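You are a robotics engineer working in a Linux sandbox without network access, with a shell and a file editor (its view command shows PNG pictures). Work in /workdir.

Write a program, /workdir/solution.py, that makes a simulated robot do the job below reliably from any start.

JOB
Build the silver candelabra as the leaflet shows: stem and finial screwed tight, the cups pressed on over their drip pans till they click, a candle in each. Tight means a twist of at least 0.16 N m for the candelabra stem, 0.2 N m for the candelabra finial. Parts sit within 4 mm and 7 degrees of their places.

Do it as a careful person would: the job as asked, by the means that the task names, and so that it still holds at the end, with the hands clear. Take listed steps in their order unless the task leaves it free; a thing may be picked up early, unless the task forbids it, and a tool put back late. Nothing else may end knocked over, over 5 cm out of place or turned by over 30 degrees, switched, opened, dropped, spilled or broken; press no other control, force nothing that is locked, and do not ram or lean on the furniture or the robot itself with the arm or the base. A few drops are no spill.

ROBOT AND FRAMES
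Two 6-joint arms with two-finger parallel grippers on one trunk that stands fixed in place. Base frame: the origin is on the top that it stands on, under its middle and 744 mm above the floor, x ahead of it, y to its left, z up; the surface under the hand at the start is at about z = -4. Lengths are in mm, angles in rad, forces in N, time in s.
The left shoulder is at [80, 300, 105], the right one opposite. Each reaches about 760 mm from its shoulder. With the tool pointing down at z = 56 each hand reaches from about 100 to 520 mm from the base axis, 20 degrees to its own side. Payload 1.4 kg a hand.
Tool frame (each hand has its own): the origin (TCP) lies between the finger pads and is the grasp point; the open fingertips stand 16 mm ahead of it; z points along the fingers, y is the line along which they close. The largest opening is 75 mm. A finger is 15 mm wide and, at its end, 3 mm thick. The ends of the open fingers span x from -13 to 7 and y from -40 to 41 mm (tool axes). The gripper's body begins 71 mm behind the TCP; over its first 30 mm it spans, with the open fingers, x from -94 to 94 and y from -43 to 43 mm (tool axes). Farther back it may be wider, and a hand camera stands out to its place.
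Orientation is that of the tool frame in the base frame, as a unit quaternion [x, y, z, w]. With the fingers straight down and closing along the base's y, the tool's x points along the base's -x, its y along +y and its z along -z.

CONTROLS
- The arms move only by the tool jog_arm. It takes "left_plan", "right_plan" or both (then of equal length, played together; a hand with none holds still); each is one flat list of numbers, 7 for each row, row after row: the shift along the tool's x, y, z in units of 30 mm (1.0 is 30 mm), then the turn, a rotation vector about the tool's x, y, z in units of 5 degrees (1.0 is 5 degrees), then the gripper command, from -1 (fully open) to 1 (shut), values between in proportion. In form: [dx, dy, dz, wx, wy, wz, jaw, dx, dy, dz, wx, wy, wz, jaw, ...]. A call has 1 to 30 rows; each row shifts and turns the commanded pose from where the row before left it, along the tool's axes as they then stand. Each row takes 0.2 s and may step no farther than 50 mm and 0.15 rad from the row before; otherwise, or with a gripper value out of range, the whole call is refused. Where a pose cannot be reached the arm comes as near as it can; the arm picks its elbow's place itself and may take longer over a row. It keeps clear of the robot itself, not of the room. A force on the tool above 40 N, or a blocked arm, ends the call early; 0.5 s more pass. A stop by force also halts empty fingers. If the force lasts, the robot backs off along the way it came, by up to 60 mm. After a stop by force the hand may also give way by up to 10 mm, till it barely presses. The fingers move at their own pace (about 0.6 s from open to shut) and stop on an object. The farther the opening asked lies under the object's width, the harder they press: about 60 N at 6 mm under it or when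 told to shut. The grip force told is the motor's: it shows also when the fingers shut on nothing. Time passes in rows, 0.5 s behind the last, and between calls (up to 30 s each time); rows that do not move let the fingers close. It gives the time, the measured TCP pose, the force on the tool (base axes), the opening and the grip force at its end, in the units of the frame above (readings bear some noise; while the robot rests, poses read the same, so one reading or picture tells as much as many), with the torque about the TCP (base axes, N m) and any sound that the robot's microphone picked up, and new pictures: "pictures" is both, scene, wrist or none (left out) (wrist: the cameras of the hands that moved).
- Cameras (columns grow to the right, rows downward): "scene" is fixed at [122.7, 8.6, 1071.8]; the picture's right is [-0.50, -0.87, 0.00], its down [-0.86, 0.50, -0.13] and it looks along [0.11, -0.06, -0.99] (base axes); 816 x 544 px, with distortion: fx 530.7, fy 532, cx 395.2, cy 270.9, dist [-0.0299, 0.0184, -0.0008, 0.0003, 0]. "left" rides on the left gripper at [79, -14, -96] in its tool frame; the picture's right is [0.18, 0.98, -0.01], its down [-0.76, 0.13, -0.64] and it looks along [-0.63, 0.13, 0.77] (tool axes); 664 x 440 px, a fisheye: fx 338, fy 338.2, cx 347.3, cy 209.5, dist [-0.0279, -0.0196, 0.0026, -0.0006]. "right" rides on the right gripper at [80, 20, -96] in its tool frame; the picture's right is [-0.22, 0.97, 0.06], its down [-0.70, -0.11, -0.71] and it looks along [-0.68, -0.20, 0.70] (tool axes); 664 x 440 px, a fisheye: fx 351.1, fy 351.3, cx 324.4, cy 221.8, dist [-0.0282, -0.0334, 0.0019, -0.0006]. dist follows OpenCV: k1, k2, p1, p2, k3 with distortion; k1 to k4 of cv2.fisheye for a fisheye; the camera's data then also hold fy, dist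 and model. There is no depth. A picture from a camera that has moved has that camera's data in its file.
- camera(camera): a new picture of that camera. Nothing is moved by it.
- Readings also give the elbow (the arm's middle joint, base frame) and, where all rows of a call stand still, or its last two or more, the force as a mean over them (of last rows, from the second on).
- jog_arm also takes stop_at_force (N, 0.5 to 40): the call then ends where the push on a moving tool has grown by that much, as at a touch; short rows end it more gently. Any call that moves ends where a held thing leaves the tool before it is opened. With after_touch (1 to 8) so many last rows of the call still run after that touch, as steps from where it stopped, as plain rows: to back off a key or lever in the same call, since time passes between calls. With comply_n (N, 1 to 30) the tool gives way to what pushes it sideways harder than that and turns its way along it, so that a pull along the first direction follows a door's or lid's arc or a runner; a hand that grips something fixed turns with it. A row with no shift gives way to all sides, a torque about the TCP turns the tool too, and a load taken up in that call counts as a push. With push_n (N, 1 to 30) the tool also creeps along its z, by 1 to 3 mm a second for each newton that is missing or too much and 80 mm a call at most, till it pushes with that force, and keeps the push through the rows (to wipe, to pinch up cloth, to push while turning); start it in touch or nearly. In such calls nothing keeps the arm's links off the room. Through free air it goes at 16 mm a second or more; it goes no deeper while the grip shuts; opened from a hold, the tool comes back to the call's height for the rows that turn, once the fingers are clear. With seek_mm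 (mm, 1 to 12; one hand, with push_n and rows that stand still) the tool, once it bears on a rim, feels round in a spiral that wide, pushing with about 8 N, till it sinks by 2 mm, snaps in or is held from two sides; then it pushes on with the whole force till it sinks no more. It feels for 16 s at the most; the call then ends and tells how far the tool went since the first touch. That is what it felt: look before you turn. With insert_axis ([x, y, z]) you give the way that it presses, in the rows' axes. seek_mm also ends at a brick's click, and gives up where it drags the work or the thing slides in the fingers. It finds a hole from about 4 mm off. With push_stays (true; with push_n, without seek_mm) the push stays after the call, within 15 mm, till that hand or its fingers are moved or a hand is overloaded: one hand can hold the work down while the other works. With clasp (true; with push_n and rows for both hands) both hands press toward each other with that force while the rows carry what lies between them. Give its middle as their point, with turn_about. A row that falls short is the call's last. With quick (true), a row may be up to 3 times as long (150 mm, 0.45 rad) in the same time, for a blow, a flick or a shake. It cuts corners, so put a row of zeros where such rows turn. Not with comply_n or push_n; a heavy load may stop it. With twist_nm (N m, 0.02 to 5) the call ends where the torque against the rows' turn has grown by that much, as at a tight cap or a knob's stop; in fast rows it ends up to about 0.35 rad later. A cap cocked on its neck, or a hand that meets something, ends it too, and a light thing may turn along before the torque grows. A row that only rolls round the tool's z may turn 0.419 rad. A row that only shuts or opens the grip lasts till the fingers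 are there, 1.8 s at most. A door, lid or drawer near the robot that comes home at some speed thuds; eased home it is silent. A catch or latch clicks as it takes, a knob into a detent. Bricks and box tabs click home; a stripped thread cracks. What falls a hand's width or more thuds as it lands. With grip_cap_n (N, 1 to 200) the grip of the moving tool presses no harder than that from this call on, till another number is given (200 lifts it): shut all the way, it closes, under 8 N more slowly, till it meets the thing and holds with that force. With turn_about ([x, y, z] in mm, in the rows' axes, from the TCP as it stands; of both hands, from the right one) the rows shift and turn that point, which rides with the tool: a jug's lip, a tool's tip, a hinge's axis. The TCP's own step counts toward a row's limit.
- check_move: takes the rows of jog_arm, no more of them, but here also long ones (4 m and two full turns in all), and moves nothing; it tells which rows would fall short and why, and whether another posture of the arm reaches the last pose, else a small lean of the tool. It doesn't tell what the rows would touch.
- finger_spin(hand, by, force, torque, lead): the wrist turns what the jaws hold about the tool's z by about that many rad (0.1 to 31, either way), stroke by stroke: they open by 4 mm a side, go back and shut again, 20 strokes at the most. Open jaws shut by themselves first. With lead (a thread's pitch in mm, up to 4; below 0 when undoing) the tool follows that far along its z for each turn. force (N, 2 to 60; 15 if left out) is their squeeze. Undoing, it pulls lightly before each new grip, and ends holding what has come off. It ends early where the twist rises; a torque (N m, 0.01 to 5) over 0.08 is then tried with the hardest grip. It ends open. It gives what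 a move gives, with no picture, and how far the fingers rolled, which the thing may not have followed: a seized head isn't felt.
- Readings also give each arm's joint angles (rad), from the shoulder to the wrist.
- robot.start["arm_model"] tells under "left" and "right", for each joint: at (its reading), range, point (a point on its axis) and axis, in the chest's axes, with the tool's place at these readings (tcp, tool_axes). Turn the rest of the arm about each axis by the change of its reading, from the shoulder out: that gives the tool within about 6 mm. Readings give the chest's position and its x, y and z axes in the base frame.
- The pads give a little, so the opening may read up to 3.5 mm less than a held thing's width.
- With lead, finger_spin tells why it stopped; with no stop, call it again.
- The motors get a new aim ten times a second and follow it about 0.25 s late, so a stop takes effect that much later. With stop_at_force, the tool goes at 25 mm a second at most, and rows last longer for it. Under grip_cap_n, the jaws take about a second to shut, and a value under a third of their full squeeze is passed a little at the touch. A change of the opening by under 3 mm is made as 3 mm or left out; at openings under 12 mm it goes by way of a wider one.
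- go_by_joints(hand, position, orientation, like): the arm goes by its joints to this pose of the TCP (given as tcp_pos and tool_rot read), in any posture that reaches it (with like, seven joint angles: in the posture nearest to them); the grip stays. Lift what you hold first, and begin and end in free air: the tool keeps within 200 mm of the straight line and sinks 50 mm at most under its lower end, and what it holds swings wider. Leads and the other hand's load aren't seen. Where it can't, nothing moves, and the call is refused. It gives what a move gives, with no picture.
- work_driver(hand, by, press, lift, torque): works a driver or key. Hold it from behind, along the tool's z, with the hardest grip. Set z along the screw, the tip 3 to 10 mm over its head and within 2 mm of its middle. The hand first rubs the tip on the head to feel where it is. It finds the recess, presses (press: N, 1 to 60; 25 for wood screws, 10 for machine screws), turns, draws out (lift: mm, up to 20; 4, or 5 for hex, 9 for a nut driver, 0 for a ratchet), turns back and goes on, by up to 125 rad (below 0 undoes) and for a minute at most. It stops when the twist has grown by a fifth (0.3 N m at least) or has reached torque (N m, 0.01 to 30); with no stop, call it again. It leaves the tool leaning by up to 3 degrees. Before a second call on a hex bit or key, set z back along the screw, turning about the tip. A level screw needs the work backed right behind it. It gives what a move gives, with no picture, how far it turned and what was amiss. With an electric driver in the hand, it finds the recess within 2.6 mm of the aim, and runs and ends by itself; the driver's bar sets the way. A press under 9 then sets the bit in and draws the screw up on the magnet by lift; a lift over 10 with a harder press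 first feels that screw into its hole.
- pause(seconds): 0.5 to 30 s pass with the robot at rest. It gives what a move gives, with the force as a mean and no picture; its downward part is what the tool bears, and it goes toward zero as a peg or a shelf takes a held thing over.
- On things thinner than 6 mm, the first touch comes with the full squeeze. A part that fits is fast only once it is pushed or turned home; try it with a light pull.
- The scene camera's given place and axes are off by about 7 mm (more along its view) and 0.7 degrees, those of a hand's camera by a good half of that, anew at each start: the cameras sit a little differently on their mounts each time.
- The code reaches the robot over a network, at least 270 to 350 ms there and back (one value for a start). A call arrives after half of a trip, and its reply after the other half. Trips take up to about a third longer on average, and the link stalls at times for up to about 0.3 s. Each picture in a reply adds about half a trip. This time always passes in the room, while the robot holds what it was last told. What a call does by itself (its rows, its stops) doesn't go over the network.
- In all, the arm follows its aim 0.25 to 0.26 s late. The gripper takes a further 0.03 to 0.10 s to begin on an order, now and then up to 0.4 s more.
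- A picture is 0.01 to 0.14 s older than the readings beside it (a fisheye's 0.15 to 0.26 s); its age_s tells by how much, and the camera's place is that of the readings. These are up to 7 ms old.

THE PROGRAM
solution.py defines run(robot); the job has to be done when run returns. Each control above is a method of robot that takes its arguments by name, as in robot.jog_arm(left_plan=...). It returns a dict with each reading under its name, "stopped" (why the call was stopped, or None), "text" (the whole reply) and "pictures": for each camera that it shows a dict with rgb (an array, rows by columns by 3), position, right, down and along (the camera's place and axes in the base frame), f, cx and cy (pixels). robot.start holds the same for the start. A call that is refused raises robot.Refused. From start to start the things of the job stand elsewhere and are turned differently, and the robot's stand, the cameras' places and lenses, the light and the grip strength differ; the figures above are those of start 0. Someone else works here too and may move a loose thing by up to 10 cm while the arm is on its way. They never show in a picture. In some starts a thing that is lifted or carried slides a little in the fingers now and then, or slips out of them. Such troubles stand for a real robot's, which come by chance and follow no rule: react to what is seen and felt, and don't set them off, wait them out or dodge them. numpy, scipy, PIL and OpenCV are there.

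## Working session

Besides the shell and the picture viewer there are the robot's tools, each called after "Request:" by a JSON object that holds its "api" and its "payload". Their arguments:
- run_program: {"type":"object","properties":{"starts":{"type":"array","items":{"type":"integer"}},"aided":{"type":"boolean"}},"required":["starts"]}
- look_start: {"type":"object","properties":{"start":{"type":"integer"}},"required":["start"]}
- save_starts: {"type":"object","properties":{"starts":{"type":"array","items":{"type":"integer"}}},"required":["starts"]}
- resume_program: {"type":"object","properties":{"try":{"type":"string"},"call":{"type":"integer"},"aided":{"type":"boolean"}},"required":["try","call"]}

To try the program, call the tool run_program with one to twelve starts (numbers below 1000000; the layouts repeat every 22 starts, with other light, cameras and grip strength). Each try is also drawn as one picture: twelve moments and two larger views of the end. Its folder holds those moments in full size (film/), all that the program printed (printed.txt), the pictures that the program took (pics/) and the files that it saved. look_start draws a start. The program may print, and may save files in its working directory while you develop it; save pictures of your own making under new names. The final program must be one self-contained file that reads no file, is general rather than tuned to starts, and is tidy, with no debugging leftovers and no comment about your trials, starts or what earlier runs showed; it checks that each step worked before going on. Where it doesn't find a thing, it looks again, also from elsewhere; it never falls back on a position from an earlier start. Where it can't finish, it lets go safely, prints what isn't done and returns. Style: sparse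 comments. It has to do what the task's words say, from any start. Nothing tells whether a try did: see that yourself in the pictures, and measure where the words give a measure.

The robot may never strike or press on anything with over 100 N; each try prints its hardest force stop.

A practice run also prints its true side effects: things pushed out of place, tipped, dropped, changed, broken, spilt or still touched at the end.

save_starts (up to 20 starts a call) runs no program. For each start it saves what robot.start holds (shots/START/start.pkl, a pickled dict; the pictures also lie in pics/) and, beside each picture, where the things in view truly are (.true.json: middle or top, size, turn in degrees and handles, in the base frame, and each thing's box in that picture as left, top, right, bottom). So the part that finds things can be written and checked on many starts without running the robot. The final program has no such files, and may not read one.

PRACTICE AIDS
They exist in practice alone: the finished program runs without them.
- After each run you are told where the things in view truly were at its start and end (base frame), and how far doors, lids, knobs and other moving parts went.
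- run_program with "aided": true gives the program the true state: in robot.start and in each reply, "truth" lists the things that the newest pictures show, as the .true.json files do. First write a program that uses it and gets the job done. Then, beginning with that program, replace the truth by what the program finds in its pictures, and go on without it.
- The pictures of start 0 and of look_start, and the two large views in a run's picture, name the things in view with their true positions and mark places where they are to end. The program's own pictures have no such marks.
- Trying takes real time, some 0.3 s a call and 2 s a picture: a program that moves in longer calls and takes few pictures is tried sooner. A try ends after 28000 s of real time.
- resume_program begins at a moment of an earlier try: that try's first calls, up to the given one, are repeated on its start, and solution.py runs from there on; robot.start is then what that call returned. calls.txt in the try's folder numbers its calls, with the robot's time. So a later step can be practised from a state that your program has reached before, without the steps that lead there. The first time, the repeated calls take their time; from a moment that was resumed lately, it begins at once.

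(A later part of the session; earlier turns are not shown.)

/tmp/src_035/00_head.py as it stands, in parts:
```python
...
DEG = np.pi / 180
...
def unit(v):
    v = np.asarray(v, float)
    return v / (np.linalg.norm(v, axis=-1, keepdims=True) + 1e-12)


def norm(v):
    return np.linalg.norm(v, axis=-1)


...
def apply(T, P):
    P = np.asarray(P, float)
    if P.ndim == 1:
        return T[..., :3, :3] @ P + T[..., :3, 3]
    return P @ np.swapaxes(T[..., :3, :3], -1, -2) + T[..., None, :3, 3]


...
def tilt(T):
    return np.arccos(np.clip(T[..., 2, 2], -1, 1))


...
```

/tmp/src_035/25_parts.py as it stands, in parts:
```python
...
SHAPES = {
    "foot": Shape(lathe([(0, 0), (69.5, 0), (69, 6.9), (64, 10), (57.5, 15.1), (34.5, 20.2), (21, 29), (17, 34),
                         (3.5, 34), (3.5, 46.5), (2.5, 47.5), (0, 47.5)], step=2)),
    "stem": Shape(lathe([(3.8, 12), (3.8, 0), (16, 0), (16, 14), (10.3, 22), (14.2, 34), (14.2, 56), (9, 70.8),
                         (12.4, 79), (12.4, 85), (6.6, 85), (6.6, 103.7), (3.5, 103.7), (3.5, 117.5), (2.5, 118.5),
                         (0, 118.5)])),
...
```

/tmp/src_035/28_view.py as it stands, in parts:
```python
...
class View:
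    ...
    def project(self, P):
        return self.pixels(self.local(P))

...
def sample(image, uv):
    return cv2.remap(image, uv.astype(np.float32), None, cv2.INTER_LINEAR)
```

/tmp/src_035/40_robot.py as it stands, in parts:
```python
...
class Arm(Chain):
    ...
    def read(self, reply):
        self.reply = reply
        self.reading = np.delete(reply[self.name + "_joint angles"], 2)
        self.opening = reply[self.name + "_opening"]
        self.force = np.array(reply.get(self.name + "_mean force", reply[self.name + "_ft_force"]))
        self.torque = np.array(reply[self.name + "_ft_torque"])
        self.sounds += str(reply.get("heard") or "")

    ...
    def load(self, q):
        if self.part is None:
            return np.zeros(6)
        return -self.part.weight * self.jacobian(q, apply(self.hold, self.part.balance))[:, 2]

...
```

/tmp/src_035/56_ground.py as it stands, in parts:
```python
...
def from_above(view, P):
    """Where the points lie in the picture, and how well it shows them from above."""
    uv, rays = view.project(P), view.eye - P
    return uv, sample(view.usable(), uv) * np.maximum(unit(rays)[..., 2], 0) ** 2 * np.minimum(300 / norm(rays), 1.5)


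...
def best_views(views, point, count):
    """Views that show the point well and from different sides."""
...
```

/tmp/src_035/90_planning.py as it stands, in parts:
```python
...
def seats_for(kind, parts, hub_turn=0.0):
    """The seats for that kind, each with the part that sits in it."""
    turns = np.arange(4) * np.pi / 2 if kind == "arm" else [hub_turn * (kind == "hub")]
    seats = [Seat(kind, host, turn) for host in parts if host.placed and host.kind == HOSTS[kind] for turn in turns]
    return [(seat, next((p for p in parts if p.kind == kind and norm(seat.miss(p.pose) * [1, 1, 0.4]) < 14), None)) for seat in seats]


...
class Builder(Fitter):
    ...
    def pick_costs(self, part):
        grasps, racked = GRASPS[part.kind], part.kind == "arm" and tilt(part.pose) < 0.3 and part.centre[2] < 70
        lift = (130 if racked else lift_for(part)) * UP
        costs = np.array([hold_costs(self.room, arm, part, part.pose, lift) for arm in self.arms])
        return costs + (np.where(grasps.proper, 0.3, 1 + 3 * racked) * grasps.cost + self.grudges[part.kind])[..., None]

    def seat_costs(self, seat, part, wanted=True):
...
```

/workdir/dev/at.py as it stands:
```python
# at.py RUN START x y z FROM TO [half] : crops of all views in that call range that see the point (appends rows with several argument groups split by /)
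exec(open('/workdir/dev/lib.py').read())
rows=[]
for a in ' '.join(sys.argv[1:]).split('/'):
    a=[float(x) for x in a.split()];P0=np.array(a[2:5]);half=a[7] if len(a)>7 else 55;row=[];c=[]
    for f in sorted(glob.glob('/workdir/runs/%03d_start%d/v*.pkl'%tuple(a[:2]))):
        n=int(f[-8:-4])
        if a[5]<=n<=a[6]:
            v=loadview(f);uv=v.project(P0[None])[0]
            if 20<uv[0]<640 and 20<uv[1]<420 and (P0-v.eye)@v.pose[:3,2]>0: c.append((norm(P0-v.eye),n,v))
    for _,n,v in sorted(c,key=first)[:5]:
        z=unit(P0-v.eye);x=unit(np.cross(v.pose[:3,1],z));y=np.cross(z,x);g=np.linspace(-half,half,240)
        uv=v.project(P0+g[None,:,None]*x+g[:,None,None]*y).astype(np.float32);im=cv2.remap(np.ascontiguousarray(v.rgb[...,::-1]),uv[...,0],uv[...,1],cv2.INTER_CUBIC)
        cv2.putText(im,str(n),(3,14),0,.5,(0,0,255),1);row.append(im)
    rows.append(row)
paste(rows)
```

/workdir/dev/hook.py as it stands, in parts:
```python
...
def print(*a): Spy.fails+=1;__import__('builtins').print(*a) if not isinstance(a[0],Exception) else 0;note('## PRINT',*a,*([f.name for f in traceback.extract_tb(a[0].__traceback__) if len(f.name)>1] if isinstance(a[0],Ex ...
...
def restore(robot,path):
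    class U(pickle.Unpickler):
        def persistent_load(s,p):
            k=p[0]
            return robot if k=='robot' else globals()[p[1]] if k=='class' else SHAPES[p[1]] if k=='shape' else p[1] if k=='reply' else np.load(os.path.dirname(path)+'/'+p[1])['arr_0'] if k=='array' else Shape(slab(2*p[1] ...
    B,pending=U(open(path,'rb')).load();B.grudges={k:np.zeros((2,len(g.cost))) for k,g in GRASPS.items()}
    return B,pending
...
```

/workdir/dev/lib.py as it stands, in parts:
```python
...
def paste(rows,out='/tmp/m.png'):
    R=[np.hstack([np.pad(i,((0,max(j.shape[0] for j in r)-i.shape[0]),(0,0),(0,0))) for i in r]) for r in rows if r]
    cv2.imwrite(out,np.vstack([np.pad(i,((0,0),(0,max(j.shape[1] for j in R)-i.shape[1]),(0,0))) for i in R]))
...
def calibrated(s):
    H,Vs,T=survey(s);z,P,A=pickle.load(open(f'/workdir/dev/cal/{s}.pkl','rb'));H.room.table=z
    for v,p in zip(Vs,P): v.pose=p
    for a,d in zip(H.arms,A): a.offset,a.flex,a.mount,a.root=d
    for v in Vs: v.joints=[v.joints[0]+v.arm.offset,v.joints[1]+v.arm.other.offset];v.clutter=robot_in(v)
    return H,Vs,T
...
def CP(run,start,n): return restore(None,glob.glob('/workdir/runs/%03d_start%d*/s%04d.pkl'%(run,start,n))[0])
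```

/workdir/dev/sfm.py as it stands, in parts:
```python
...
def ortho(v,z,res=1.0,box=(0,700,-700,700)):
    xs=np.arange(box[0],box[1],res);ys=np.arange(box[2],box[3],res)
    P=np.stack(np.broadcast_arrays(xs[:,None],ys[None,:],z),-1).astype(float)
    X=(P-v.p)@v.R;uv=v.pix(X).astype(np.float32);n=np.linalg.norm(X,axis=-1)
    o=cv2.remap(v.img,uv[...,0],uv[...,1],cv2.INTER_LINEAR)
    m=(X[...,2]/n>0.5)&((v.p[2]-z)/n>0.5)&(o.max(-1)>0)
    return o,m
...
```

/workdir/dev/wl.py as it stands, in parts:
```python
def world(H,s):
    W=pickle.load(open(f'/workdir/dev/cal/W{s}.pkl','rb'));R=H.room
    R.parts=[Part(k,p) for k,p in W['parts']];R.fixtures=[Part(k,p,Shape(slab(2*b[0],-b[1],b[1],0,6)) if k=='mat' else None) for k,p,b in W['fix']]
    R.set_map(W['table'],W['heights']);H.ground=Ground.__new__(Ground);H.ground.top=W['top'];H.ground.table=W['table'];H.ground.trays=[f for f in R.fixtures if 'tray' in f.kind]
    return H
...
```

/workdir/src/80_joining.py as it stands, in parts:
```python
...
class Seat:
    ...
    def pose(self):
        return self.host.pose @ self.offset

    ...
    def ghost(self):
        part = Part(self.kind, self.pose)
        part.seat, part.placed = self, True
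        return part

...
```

View /tmp/m.png

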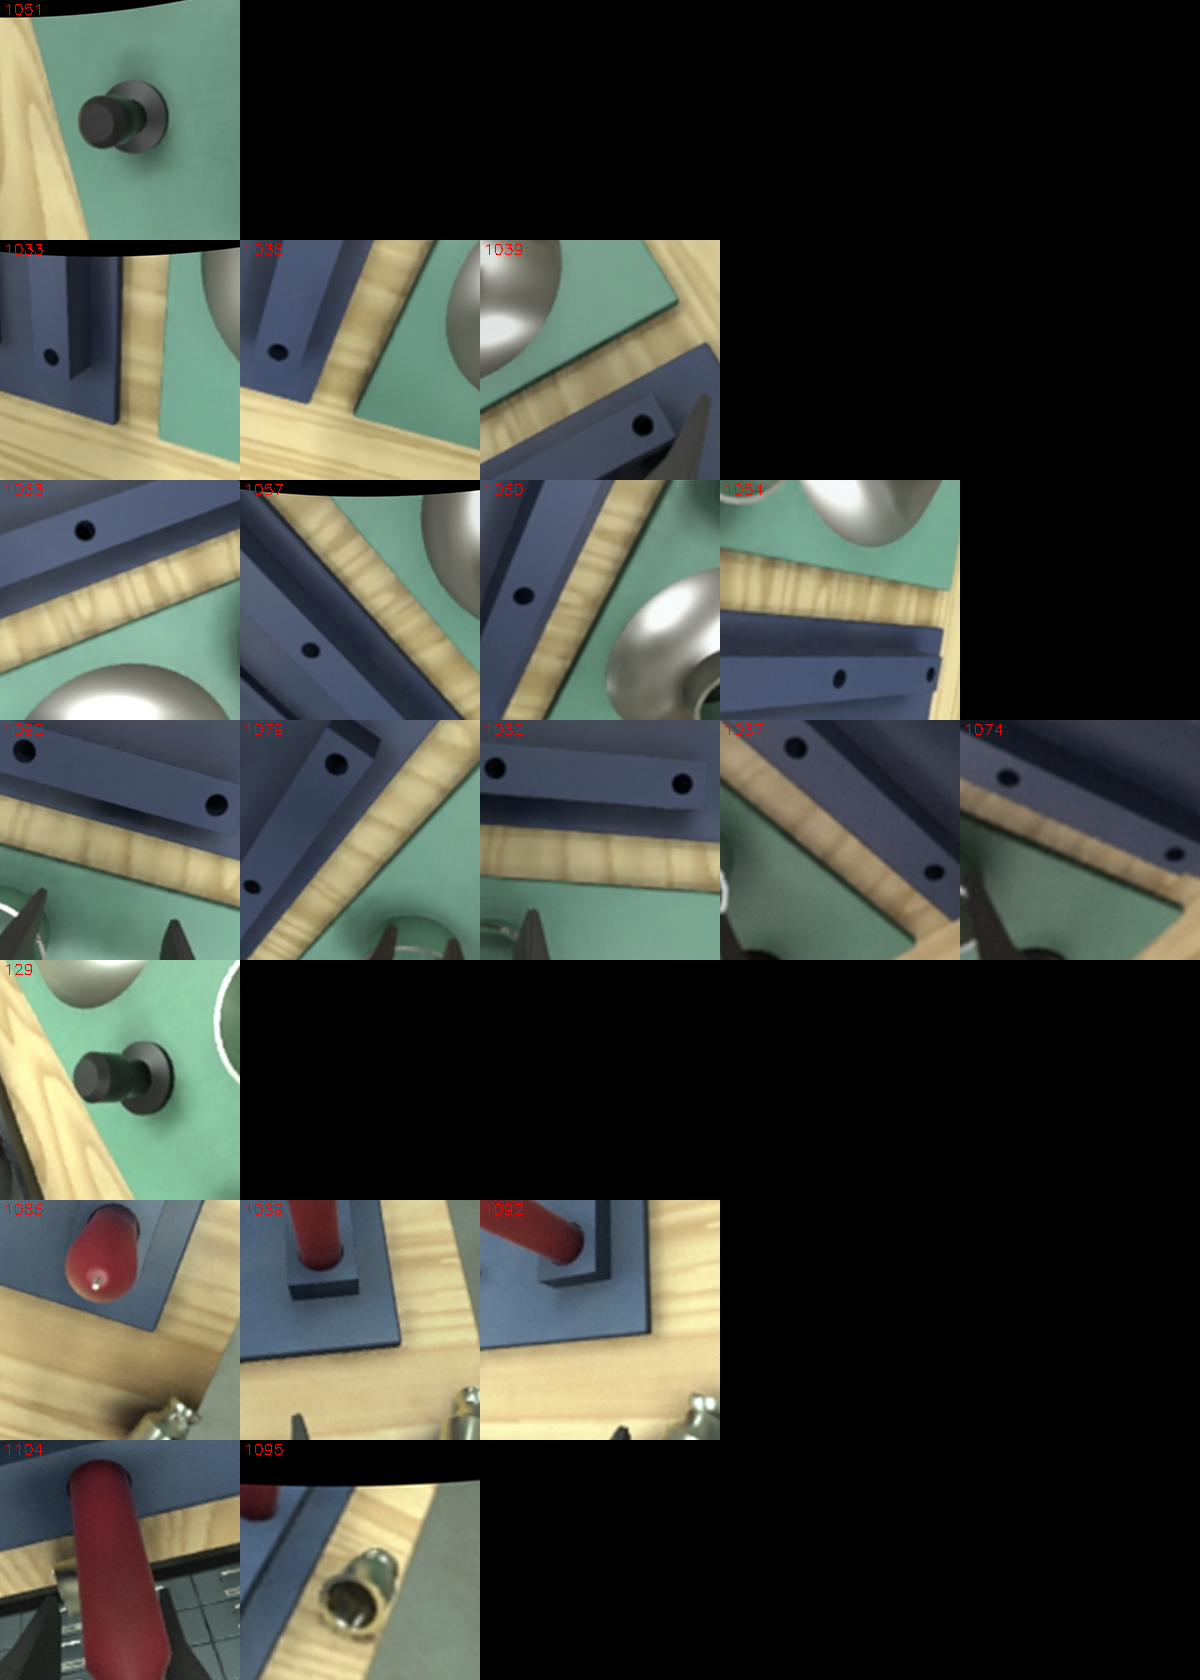

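```bash
cd /workdir && export OMP_NUM_THREADS=1 && cat src/26_grasps.py && sed -n '/^class Ground/,$p' src/56_ground.py | sed -n '/def things/,/def [a-z]*(self[^,]/p' | head -50; cat > /tmp/a.py <<'E'
exec(open('/workdir/dev/lib.py').read());exec(open('/workdir/dev/wl.py').read())
for s,n in((73,1352),(78,1176)):
    B,_=CP(35,s,n)
    for p in B.room.parts:
        if p.kind=='cup' and not p.placed: print(p.centre,tilt(p.pose)/DEG,p.merit,p.examined,B.pick_costs(p).min((1,2)))
    for seat,sit in seats_for('cup',B.room.parts):
        if not sit: print('seat',seat.mouth,B.seat_costs(seat,seat.ghost()).min(1))
E
python3 /tmp/a.py
```

```text
WEIGHT = {"foot": 20, "stem": 3.6, "hub": 1.3, "finial": 1.6, "arm": 0.8, "pan": 0.4, "cup": 0.7, "candle": 0.25}
BALANCE = {"stem": (0, 0, 45), "finial": (0, 0, 31), "arm": (42, 0, 10)}


class Part:
    seat, fast, merit, examined, moves, presses = None, False, 0.0, False, 0, 0

    def __init__(self, kind, pose, shape=None):
        self.kind, self.shape, self.weight = kind, shape or SHAPES[kind], WEIGHT.get(kind)
        self.pose, self.balance = pose, np.array(BALANCE.get(kind, self.shape.centre), float)
        self.placed = kind == "foot"

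    @property
    def pose(self):
        return self.body[1]

    @pose.setter
    def pose(self, pose):
        self.body, self.centre, skin = (self.shape, pose), apply(pose, self.shape.centre), apply(pose, self.shape.sparse)
        self.top, self.breadth = skin[:, 2].max() + 3, norm((skin - self.centre)[:, :2]).max() + 3


# ---------------------------------------------------------------- ways to take hold

def across(lean, sink=None):
    """The tool gripping a rod that runs up the z axis, leaning so many degrees from straight above.

    The fingertips pass the rod's middle by sink mm."""
    R = about(1, lean * DEG) @ FLIP
    if sink is None:
        return frame(R) @ frame(p=(1, 0, -7))
    corner = R @ np.array([[7.5, 0, 16], [-6, 0, 16]]).T
    side = np.sign(lean)
    return frame(R, (-side * (sink + (side * corner[0]).min()), 0, -(R @ [0, 0, 16 - sink])[2]))


class Grasps:
    """Tool poses in the part's frame, by kind of hold and by the part's symmetry.

    Makeshift holds serve only to get a part out of a tight spot."""

    def __init__(self, holds, makeshift, turns, force=200, spare=9):
        poses, self.width, self.cost = (np.array(a) for a in zip(*holds, *makeshift))
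        self.poses = frame(about(2, np.arange(turns) * 2 * np.pi / turns)) @ poses[:, None]
        self.proper, self.force = np.arange(len(poses)) < len(holds), force
        self.opening = np.minimum(self.width + 2 * np.where(self.proper, spare, 5), 75)


def round_holds(height, width, leans, sink=None):
    return [(shifted(across(s * lean, sink if lean > 48 else None), height * UP), width, (lean / 60) ** 2)
            for lean in leans for s in (-1, 1)]


def pinches(*spots, sinks=(3.5, 7)):
    """Holds by the fingertips from all round. A spot is a middle, the turn of the closing line, a width and a cost."""
    return [(frame(R @ about(1, spin * DEG), middle) @ frame(p=(0, 0, sink - 16)), width, cost + 3 / sink)
            for middle, R, width, cost in spots for spin in range(0, 360, 9) for sink in sinks]


def waists(*spots):
    return pinches(*[(height * UP, np.eye(3), width, cost) for height, width, cost in spots])


def arm_holds():
    holds = []
    for x, z, slope, cost in ((30, 9.9, -52, 0), (37, 1.3, -51, 0.1), (49, -7, -17, 0.4), (62, -6.6, 22, 0.8), (71, -0.3, 56, 1.2)):
        station = frame(about(1, (90 - slope) * DEG), (x, 0, z))
        for roll, lean, sink in itertools.product((0, 45, 78, 90, 102, 135), (60, 75, 90, 105, 120), (3.5, 5.5)):
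            for half, s in itertools.product((0, 180), (-1, 1)):
                pose = station @ frame(about(2, (roll + half) * DEG)) @ across(s * lean, sink)
                holds.append((pose, 7.2, cost + 0.4 * (5.5 - sink) + 0.3 * abs(lean - 90) / 30))
    return holds


def arm_pinches():
    stations = ((0, -11, 0), (14, 22.3, 100), (34, 5, 141), (49, -7, 107), (62, -6.6, 68), (ARM_SPAN, 9, 0), (ARM_SPAN, 33, 0))
    return pinches(*[((x, 0, z), about(1, slope * DEG) @ about(2, s * roll * DEG), 7.2, 1) for x, z, slope in stations
                     for roll in (10, 40, 65, 90, 115, 140, 170) for s in (-1, 1)], sinks=(3,))


def pan_holds():
    return [(pose, width, cost + fee) for height, fee in ((8.5, 0), (12.5, 1.5))
            for pose, width, cost in round_holds(height, 52, (5, 12, 19, 26, 33, 40))]


def end_to_end(length):
    return [(frame(about(0, s * np.pi / 2), length / 2 * UP) @ frame(p=-7 * UP), length, 2) for s in (-1, 1)]


LEANS = (20, 30, 40, 53, 57, 61, 66, 72, 80, 90)
GRASPS = {
    "stem": Grasps(round_holds(45, 28.4, LEANS, 11), waists((40, 28.4, 0.2), (50, 28.4, 0.2), (59, 28.4, 2), (72, 24, 3), (20, 29, 3)), 24),
    "hub": Grasps(round_holds(13, 55.6, (5, 15, 25, 35, 45)),
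                  waists((14, 55.6, 0)) + pinches(((21, 0, 13), np.eye(3), 14.8, 1)), 4),
    "finial": Grasps(round_holds(40, 26, LEANS, 10), waists((39, 26, 0), (7, 22, 1.5)), 24),
    "arm": Grasps(arm_holds(), arm_pinches(), 1, spare=6),
    "pan": Grasps(pan_holds(), waists((8.5, 52, 0)), 24, force=25, spare=7),
    "cup": Grasps(round_holds(29, 27, LEANS, 10), waists((26, 27, 0)) + end_to_end(38), 24),
    "candle": Grasps(round_holds(62, 20, LEANS, 7), waists((30, 20, 0.3), (55, 20, 0), (76, 20, 0.3)), 24, force=15),
}
    def things(self, view, bodies):
        """For each pixel, how much it is unlike the ground, red, and near a glint; and its weight."""
        values, edges = tones(view), copy.copy(view).tensor()[..., 0]
        red, odd = np.clip((values[..., 1] - 0.35) / 0.25, 0, 1), self.surprise[view.arm][tone_bins(values)]
        weight = view.usable().copy()
        for shape, pose in (p.body for p in self.trays + self.mats):
            ends = shape.creases[:, None, :3] + shape.creases[:, None, 3:6] * [[-3], [3]]
            cv2.polylines(weight, view.project(apply(pose, ends)).round().astype(np.int32), False, 0, 5)
        for shape, pose in bodies:
            cv2.fillConvexPoly(weight, cv2.convexHull(view.project(apply(pose, shape.sparse)).astype(np.int32)), 0)
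        silver = (0.55 * odd + 0.45 * edges / (edges + 3)) * (1 - cv2.dilate(red, None))
        glint = cv2.morphologyEx(values[..., 0], cv2.MORPH_TOPHAT, np.ones((11, 11)))
        glint = cv2.dilate(glint * (1 - cv2.dilate(red, np.ones((7, 7)))) * weight, np.ones((7, 7)))
        return np.dstack([silver, red, np.clip((glint - 0.11) / 0.28, 0, 1), np.ones_like(odd)]) * weight[..., None]

    def register(self, view):
        """Corrects a later view's pose by the grain of the table."""
        texture = grain(view, np.clip(450 / (view.eye[2] - self.table), 1.2, 3), False)[..., 0]
        flat, w = flatten(view, texture, self.table)
        valid, rates, gaps = self.wood & (w > 0.1), [], []
        for i, j in 10 * np.argwhere(cv2.blur(np.float32(valid), (29, 29))[20:-20:10, 20:-20:10] > 0.7) + 20:
            patch = np.s_[i - 17:i + 18, j - 17:j + 18]
            if (match := slip(self.pattern[patch], flat[patch] * valid[patch], 6)) is not None:
                ray = np.r_[from_map([i, j]), self.table] - view.eye
                moves = np.eye(3)[:2] - ray[:2, None] / ray[2] * UP
                rates.append(match[1] @ np.c_[moves, np.cross(ray, moves)] / STEP)
                gaps.append(-match[1] @ match[0])
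        if len(gaps) > 5:
            free, x = freedom(2, 0.35), np.zeros(6)
            for limit in (20, 8, 4, 2, 2):
                weight = 1 / (1 + (norm(rates @ free @ x - gaps)[:, None] / limit) ** 2)
                A = (rates @ free * weight[..., None]).reshape(-1, 6)
                x = np.linalg.solve(A.T @ A + np.eye(6), A.T @ (gaps * weight).ravel())
            view.pose = displaced(view.pose, free @ x, view.eye)
        return view

    def covered(self, parts, size):
        """Where unknown things of at least that size hide the table."""
        holes = self.top & ~grown(grown(self.wood, 8), -8) & ~footprint(self.fixtures + parts, 12)
        return grown(grown(holes, -size // 2), int(0.7 * size)) & holes

    def heights(self, parts):
        """How high the things may be that are no business of the robot's: those on the mats, and the leaflets."""
        thin = int(Room.CELL / STEP)
        on_mats = self.on_mats & ~footprint(parts, 8)
        inside = ndimage.distance_transform_edt(grown(grown(ndimage.binary_fill_holes(on_mats), -6), 6)) * STEP
        large = self.covered(parts, 100)
        rows = np.arange(len(large))[:, None]
        depth = (rows - np.maximum.accumulate(np.where(large, 0, rows))) * STEP
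        leaning = np.where(table_grid(STEP, 0)[..., 0] > 380, np.minimum(15 + 2.5 * depth, 270), 110)
[208.73 290.23  24.58] 171.24305848219646 1.3183829664340145 False [0.43 9.7 ]
seat [ 341.99 -325.99  176.29] [2.62 0.21]
[221.01 277.25  21.03] 172.66596760641877 1.6176605 False [0.43 0.44]
[ 578.11 -103.93   16.41] 109.86712764321452 1.34729065354337 False [inf inf]
seat [ 564.33 -254.61  171.88] [ inf 0.41]
seat [ 484.59 -364.86  171.08] [ inf 0.48]
```

```bash
cd /workdir && export OMP_NUM_THREADS=1 && cat dev/t6.py; ls dev/cal | head -100 | tr '\n' ' '; sed -n '1,/^class Ground/p' src/56_ground.py | grep -A14 -E '^def (tones|best_views)'; grep -A12 'def best_views' src/*.py | cut -d- -f2-; cat src/28_view.py | sed -n '/^class View/,$p'; python3 dev/at.py 35 78 578 -104 16 109 209 / 35 73 577 -502 11 1285 1297 / 35 69 0 0 0 0 0
```

```text
exec(open('/workdir/dev/lib.py').read())
for s in map(int,sys.argv[1:]):
    H,Vs,T=calibrated(s);DEBUG.clear()
    t=time.time();G=Ground(H.arms,Vs,H.room.table);C=Chart(G,Vs);t1=time.time()
    P=table_grid(STEP,0);far=np.min([norm(P[...,:2]-a.base[:2]) for a in H.arms],0)
    doubt=(.4*grown(G.covered([],190),-10)+~grown(G.top,10)+.3*footprint(G.mats,-20)+np.maximum(far-600,0)/400+np.maximum(np.min([norm(P[...,:2]-p.centre[:2]) for p in G.trays],0)-350,0)/300).astype(np.float32)
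    found,uns=C.search(NEEDED,G.fixtures,doubt);print('==',s,'%.0f %.0f s'%(t1-t,time.time()-t1),end=' ');rows=[]
    # gauge
    A=[(p.centre[:2],min((np.array(t['centre'][:2]) for t in T if t['name']==NAME[p.kind]),key=lambda c:norm(c-p.centre[:2]))) for p in found if p.kind!='cup']
    A=np.array([a for a in A if norm(a[0]-a[1])<20]);M=cv2.estimateAffinePartial2D(A[:,0].copy(),A[:,1].copy())[0]
    for k in NEEDED:
        o=[];Ps=[p for p in found if p.kind==k]
        for p in Ps:
            d=[M@[*p.centre[:2],1]-t['centre'][:2] for t in T if t['name']==NAME[k]];e=min(norm(np.array(d))) if d else 99
            if e>4 and k!='cup': o.append('BAD%d'%e)
            rows.append(overlay(best_views(Vs,p.centre,1)[0],[p.body],96))
        rows+=[np.zeros((96,96,3),np.uint8)]*(NEEDED[k]-len(Ps))
        rej=[p for p in uns if p.kind==k and all(norm(p.centre-q.centre)>25 for q in Ps)];m=lambda p:p.merit
        print(k[:3],'MISS '*(NEEDED[k]-len(Ps))+'%.1f/%.1f'%(min(map(m,Ps),default=0),max(map(m,rej),default=0)),*o,end='; ')
    print(flush=True)
    cv2.imwrite(f'/tmp/p{s}.png',np.hstack(rows))
    M=C.maps();im=np.clip(np.dstack([M[...,2],M[...,2],M[...,2]+M[...,1]])*255,0,255).astype(np.uint8);im[~G.top]//=2;im[...,1]=np.maximum(im[...,1],np.kron(C.heights(found),np.ones((4,4)))*.9)
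    for p in found:
        for a in to_map(apply(p.pose,p.shape.sparse[::2])).round().astype(int): im[min(a[0],495),min(a[1],855)]=(255,100,0)
    cv2.imwrite(f'/tmp/g{s}.png',im[::-1,::-1])
    pickle.dump([(p.kind,p.pose,p.merit) for p in found],open(f'/workdir/dev/cal/P{s}.pkl','wb'))
0.pkl 1.pkl 10.pkl 11.pkl 12.pkl 13.pkl 14.pkl 15.pkl 16.pkl 17.pkl 18.pkl 19.pkl 2.pkl 20.pkl 21.pkl 3.pkl 4.pkl 5.pkl 6.pkl 7.pkl 8.pkl 9.pkl P0.pkl P1.pkl P10.pkl P11.pkl P12.pkl P13.pkl P14.pkl P15.pkl P16.pkl P17.pkl P18.pkl P19.pkl P2.pkl P20.pkl P21.pkl P3.pkl P4.pkl P5.pkl P6.pkl P7.pkl P8.pkl P9.pkl T0.pkl T1.pkl T10.pkl T11.pkl T12.pkl T13.pkl T14.pkl T15.pkl T16.pkl T17.pkl T18.pkl T19.pkl T2.pkl T20.pkl T21.pkl T3.pkl T4.pkl T5.pkl T6.pkl T7.pkl T8.pkl T9.pkl W0.pkl W1.pkl W10.pkl W11.pkl W12.pkl W13.pkl W14.pkl W15.pkl W16.pkl W17.pkl W18.pkl W19.pkl W2.pkl W20.pkl W21.pkl W3.pkl W4.pkl W5.pkl W6.pkl W7.pkl W8.pkl W9.pkl free0.pkl free1.pkl free10.pkl free11.pkl free12.pkl free13.pkl free14.pkl free15.pkl free16.pkl free17.pkl free18.pkl free19.pkl def tones(view):
    """Log brightness, red over green and blue over green, without the camera's cast."""
    L = np.log(blur(view.rgb.astype(np.float32), 0.7) + 10)
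    return np.dstack([L[..., 1], L[..., 0] - L[..., 1], L[..., 2] - L[..., 1]]) - view.arm.cast


def tone_bins(values):
    return np.ravel_multi_index(np.moveaxis(((values - TONE_LOW) / TONE_BIN).astype(int), -1, 0), TONE_BINS, "clip")


def from_above(view, P):
    """Where the points lie in the picture, and how well it shows them from above."""
    uv, rays = view.project(P), view.eye - P
    return uv, sample(view.usable(), uv) * np.maximum(unit(rays)[..., 2], 0) ** 2 * np.minimum(300 / norm(rays), 1.5)

src/56_ground.py:def best_views(views, point, count):
    """Views that show the point well and from different sides."""
    merit = np.array([np.sqrt(from_above(v, point + 12 * np.array([[[1, 0, 0], [-1, 1, 0], [-1, -1, 0], UP]]))[1]).mean()
                      / norm(v.eye - point) ** 0.5 for v in views])
    ways, chosen = unit([v.eye - point for v in views]), []
    while len(chosen) < count and merit.max() > 1e-6:
        chosen.append(merit.argmax())
        merit *= np.minimum(1, norm(ways - ways[chosen[-1]]) / 0.5) ** 0.5
    return [views[k] for k in chosen]
class View:
    """A picture of a hand's camera."""

    def __init__(self, picture):
        self.rgb = np.asarray(picture["rgb"])
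        self.f = np.array([picture["f"], picture.get("fy", picture["f"])])
        self.middle = np.array([picture["cx"], picture["cy"]])
        self.k = np.array(picture["dist"], float)
        u, _, v = np.linalg.svd(np.array([picture["right"], picture["down"], picture["along"]]).T)
        self.pose = frame(u @ v, picture["position"])
        self.clutter, self.edges, self.mask = [], None, None
        circle, bright = np.zeros(self.rgb.shape[:2], np.uint8), cv2.blur(self.rgb.max(-1), (5, 5)) > 12
        cv2.fillConvexPoly(circle, cv2.convexHull(cv2.findNonZero(bright.astype(np.uint8))), 1)
        self.valid = cv2.erode(circle, np.ones((9, 9)), borderValue=0)

    @property
    def eye(self):
        return self.pose[:3, 3]

    def local(self, P):
        return (P - self.eye) @ self.pose[:3, :3]

    def pixels(self, X):
        r = np.hypot(X[..., 0], X[..., 1]) + 1e-9
        t = np.minimum(np.arctan2(r, X[..., 2]), 1.35)
        gain = t * np.polyval([*self.k[::-1], 1], t * t) / r
        return X[..., :2] * gain[..., None] * self.f + self.middle

    def project(self, P):
        return self.pixels(self.local(P))

    def usable(self):
        """The mask of what the picture shows of the room, without the robot."""
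        if self.mask is None:
            rows, cols = self.rgb.shape[:2]
            off = (np.stack(np.meshgrid(np.arange(1.5, cols, 4), np.arange(1.5, rows, 4)), -1) - self.middle) / self.f
            t = np.linspace(0, 1.35, 60)
            t = np.interp(norm(off), t * np.polyval([*self.k[::-1], 1], t * t), t)[..., None]
            rays = np.dstack([unit(off) * np.sin(t), np.cos(t)]).reshape(-1, 3)
            clear = ~concealed(apply(self.pose, 900 * rays), self.eye, self.clutter, 3).reshape(off.shape[:2])
            self.mask = cv2.resize(clear.astype(np.uint8), (cols, rows), interpolation=cv2.INTER_NEAREST) & self.valid
        return self.mask

    def around(self, point, radius):
        """The part of the picture that shows a ball, with the robot masked out."""
        uv = self.project(point + radius * np.array(list(itertools.product((-0.8, 0.8), repeat=3))))
        size = np.array(self.rgb.shape[1::-1])
        low, high = np.clip(uv.min(0), 0, size - 9).astype(int), np.clip(uv.max(0), 9, size).astype(int)
        cut, crop = np.s_[low[1]:high[1], low[0]:high[0]], copy.copy(self)
        crop.rgb, crop.valid, crop.middle = self.rgb[cut], self.usable()[cut], self.middle - low
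        crop.clutter, crop.edges, crop.mask = [], None, crop.valid
        return crop

    def tensor(self):
        """Gradient tensor of brightness and colour: energy, two oriented parts, validity."""
        if self.edges is None:
            L = np.log(self.rgb.astype(np.float32) + 25)
            colour = np.dstack([5 * (L[..., 0] - L[..., 1]), 2.5 * (L[..., 2] - L[..., 1])])
            C = np.dstack([blur(L.mean(-1), 0.6), blur(colour, 1.0)]) / (0.04 * 32)
            gx, gy = cv2.Scharr(C, cv2.CV_32F, 1, 0), cv2.Scharr(C, cv2.CV_32F, 0, 1)
            xx, yy, xy = (gx * gx).sum(-1), (gy * gy).sum(-1), (gx * gy).sum(-1)
            self.edges = np.dstack([xx + yy, xx - yy, 2 * xy, np.ones_like(xx)]) * self.valid[..., None]
        return self.edges


def blur(image, sigma):
    return cv2.GaussianBlur(image, (0, 0), sigma)


def sample(image, uv):
    return cv2.remap(image, uv.astype(np.float32), None, cv2.INTER_LINEAR)
```

View /tmp/m.png

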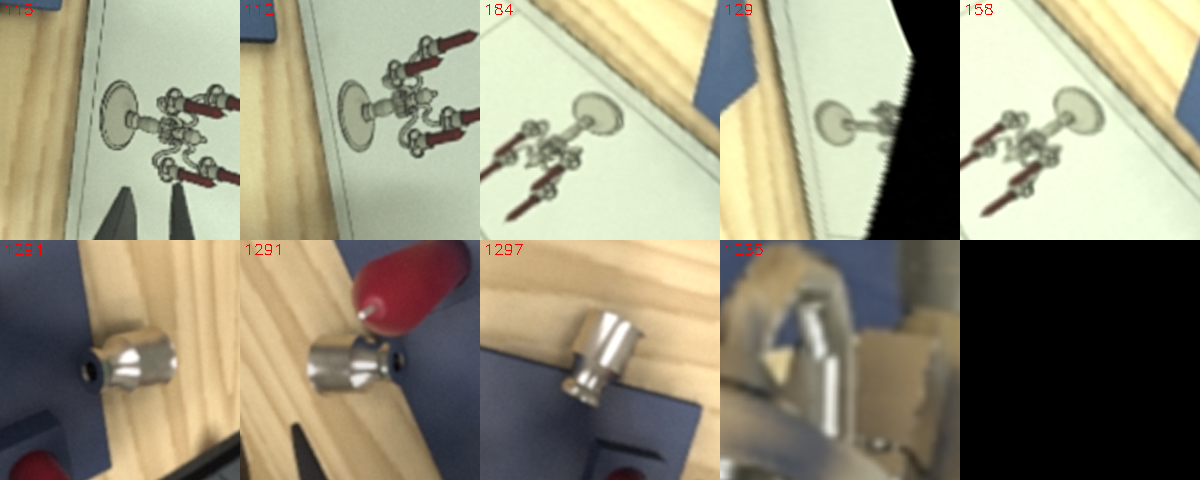

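```bash
cd /workdir && export OMP_NUM_THREADS=1 && cat > /tmp/a.py <<'E'
exec(open('/workdir/dev/lib.py').read())
import re,collections
L=collections.defaultdict(list)
for s in range(22):
    W=pickle.load(open(f'/workdir/dev/cal/W{s}.pkl','rb'))
    L[s]+=[(apply(p,SHAPES['cup'].centre),'W') for k,p in W['parts'] if k=='cup']
runs=[]
for d in sorted(glob.glob('/workdir/runs/0[23][0-9]_start*')):
    c=sorted(glob.glob(d+'/s0*.pkl'));r,s=map(int,re.findall(r'\d+',d.split('/')[-1])[:2])
    if c and int(c[0][-8:-4])<260 and len(glob.glob(d+'/v00*.pkl'))>20:
        try: B,_=restore(None,c[0])
        except Exception as e: print(d,e);continue
        runs.append((r,s));L[s%22]+=[(p.centre,str(s)) for p in B.room.parts if p.kind=='cup']
print(runs)
rows=[]
for s in range(22):
    H,Vs,T=calibrated(s);G=[]
    for c,t in L[s]:
        g=next((g for g in G if norm((g[0]-c)[:2])<25),None)
        if g: g.append(t)
        else: G.append([c,t])
    print(s,*['%s%d'%(g[0][:2].round().astype(int),len(g)-1) for g in G],'T',[np.round(t['centre'][:2]) for t in T if 'cup' in t['name']])
    row=[]
    for g in G[:6]:
        P0=g[0];v=best_views(Vs,P0,1)[0];z=unit(P0-v.eye);x=unit(np.cross(v.pose[:3,1],z));y=np.cross(z,x);a=np.linspace(-35,35,80)
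        uv=v.project(P0+a[None,:,None]*x+a[:,None,None]*y).astype(np.float32);row.append(cv2.remap(np.ascontiguousarray(v.rgb[...,::-1]),uv[...,0],uv[...,1],cv2.INTER_CUBIC))
    row+=[np.zeros((80,80,3),np.uint8)]*(6-len(row));cv2.putText(row[0],str(s),(1,12),0,.45,(0,0,255),1);rows.append(row)
    L[s]=G
paste([rows[i]+rows[i+11] for i in range(11)]);pickle.dump(dict(L),open('/tmp/L.pkl','wb'))
E
python3 /tmp/a.py
```

```text
[(25, 0), (25, 15), (25, 8), (27, 0), (27, 11), (27, 14), (27, 15), (27, 2), (27, 3), (32, 22), (32, 25), (32, 26), (32, 28), (32, 30), (32, 33), (32, 36), (32, 37), (34, 49), (34, 53), (35, 66), (35, 69), (35, 73), (35, 78), (35, 81), (35, 82), (35, 85), (35, 86)]
0 [ 402 -422]5 [244  28]5 [ 185 -119]5 [227 -53]5 T [array([ 183., -120.])]
1 [ 342 -149]1 [ 523 -497]1 [ 461 -156]1 [ 302 -764]1 T []
2 [ 210 -469]2 [ 218 -366]2 [ 286 -400]2 [ 482 -114]2 T [array([ 220., -364.]), array([ 212., -466.])]
3 [ 70 -98]4 [ 252 -138]4 [ 489 -462]4 [ 145 -317]4 T [array([ 252., -143.]), array([ 142., -321.])]
4 [ 250 -346]2 [ 314 -467]2 [ 231 -163]2 [ 209 -247]1 [536  40]1 T []
5 [ 318 -470]2 [ 265 -410]2 [ 511 -171]2 [481 -69]1 [241 331]1 T []
6 [ 306 -648]2 [ 245 -328]2 [ 519 -505]2 [ 289 -385]2 T []
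7 [ 335 -446]2 [ 576 -502]1 [ 709 -512]1 [ 499 -171]2 [454 221]1 [375 211]1 T []
8 [ 440 -187]3 [ 369 -543]3 [ 98 -72]3 [ 221 -227]3 T []
9 [   5 -507]2 [ 401 -668]2 [ 336 -389]2 [ 134 -489]1 [ 408 -429]1 T [array([ 419., -668.])]
10 [ 183 -524]1 [ 331 -516]1 [ 424 -516]1 [ 507 -390]1 T [array([ 334., -514.]), array([ 182., -525.])]
11 [ 170 -382]3 [ 352 -220]3 [  90 -140]1 [ 374 -405]3 [ 440 -293]1 [322 402]1 T [array([  91., -140.]), array([ 354., -220.])]
12 [ 290 -614]2 [ 477 -634]1 [ 177 -504]2 [ 497 -403]1 [221 277]1 T []
13 [ 504 -316]1 [ 383 -519]1 [ 263 -290]1 [ 148 -388]1 T []
14 [ 295 -327]3 [250  55]3 [ 299 -139]3 [ 509 -222]3 T [array([ 515., -216.])]
15 [ 165 -510]5 [ 595 -444]5 [ 341 -577]1 [ 392 -459]5 [ 379 -577]4 T []
16 [ 327 -680]2 [ 227 -339]2 [ 102 -507]2 [ 257 -541]2 T []
17 [ 103 -529]1 [ 161 -649]1 [ 506 -498]1 [ 441 -637]1 T []
18 [ 113 -425]1 [ 413 -345]1 [ 490 -238]1 [ 211 -375]1 T []
19 [ 350 -644]2 [  12 -567]2 [ 480 -561]2 [ 409 -527]2 T [array([   8., -567.])]
20 [ 596 -221]1 [ 415 -457]2 [ 488 -483]2 [ 263 -747]2 [ 263 -815]1 T []
21 [ 249 -290]1 [ 397 -542]1 [ 166 -239]1 [ 482 -662]1 T [array([ 245., -290.])]
```

View /tmp/m.png

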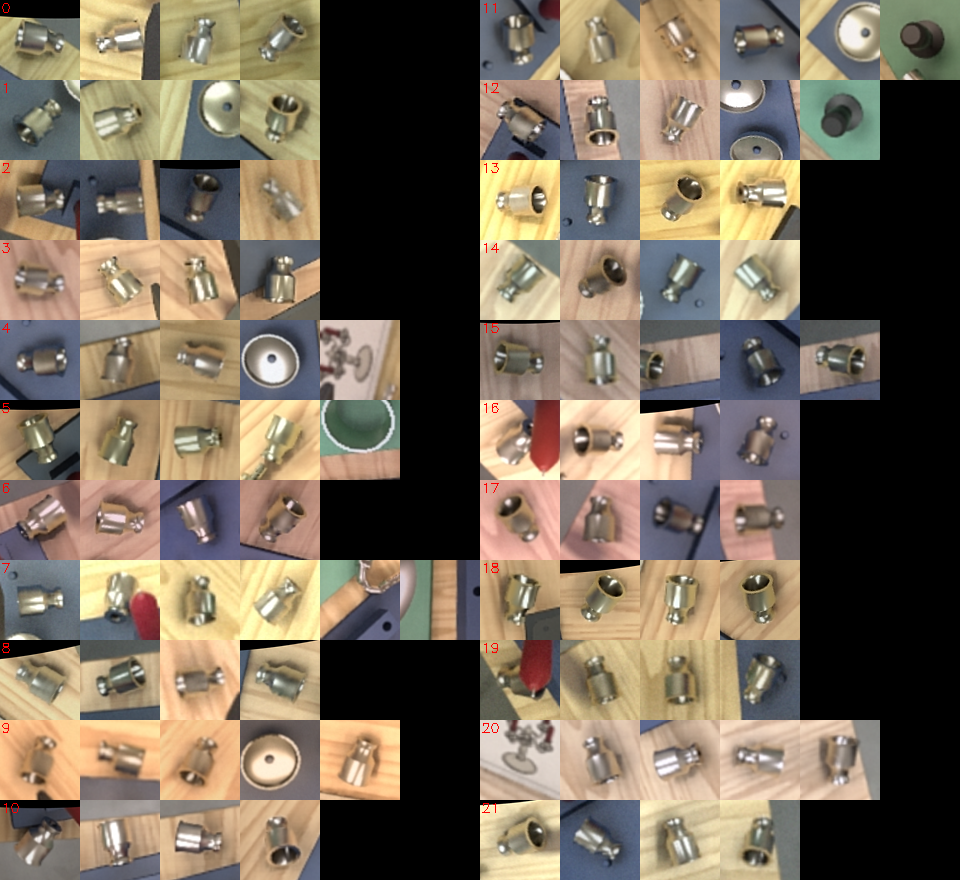

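```bash
cd /workdir && export OMP_NUM_THREADS=1 && cat > dev/ortho.py <<'E'
# ortho.py S... : sharpest-view top picture of the table with known parts
exec(open('/workdir/dev/lib.py').read())
o=[]
for s in map(int,sys.argv[1:]):
    H,Vs,T=calibrated(s);W=pickle.load(open(f'/workdir/dev/cal/W{s}.pkl','rb'))
    x,y=np.meshgrid(np.arange(780,-80,-1.1),np.arange(150,-880,-1.1),indexing='ij');P=np.dstack([x,y,0*x+H.room.table+14]);best=0*x;im=np.zeros((*x.shape,3),np.uint8)
    for v in Vs:
        uv,w=from_above(v,P);m=w>best;im[m]=sample(v.rgb[...,::-1].copy(),uv)[m];best=np.maximum(best,w)
    for k,p in W['parts']:
        c=apply(p,SHAPES[k].centre)
        if k=='cup': cv2.circle(im,(int((150-c[1])/1.1),int((780-c[0])/1.1)),26,(255,0,0),1)
    o.append(im)
paste([o])
E
python3 dev/ortho.py 4 12
```

```text
(no output)
```

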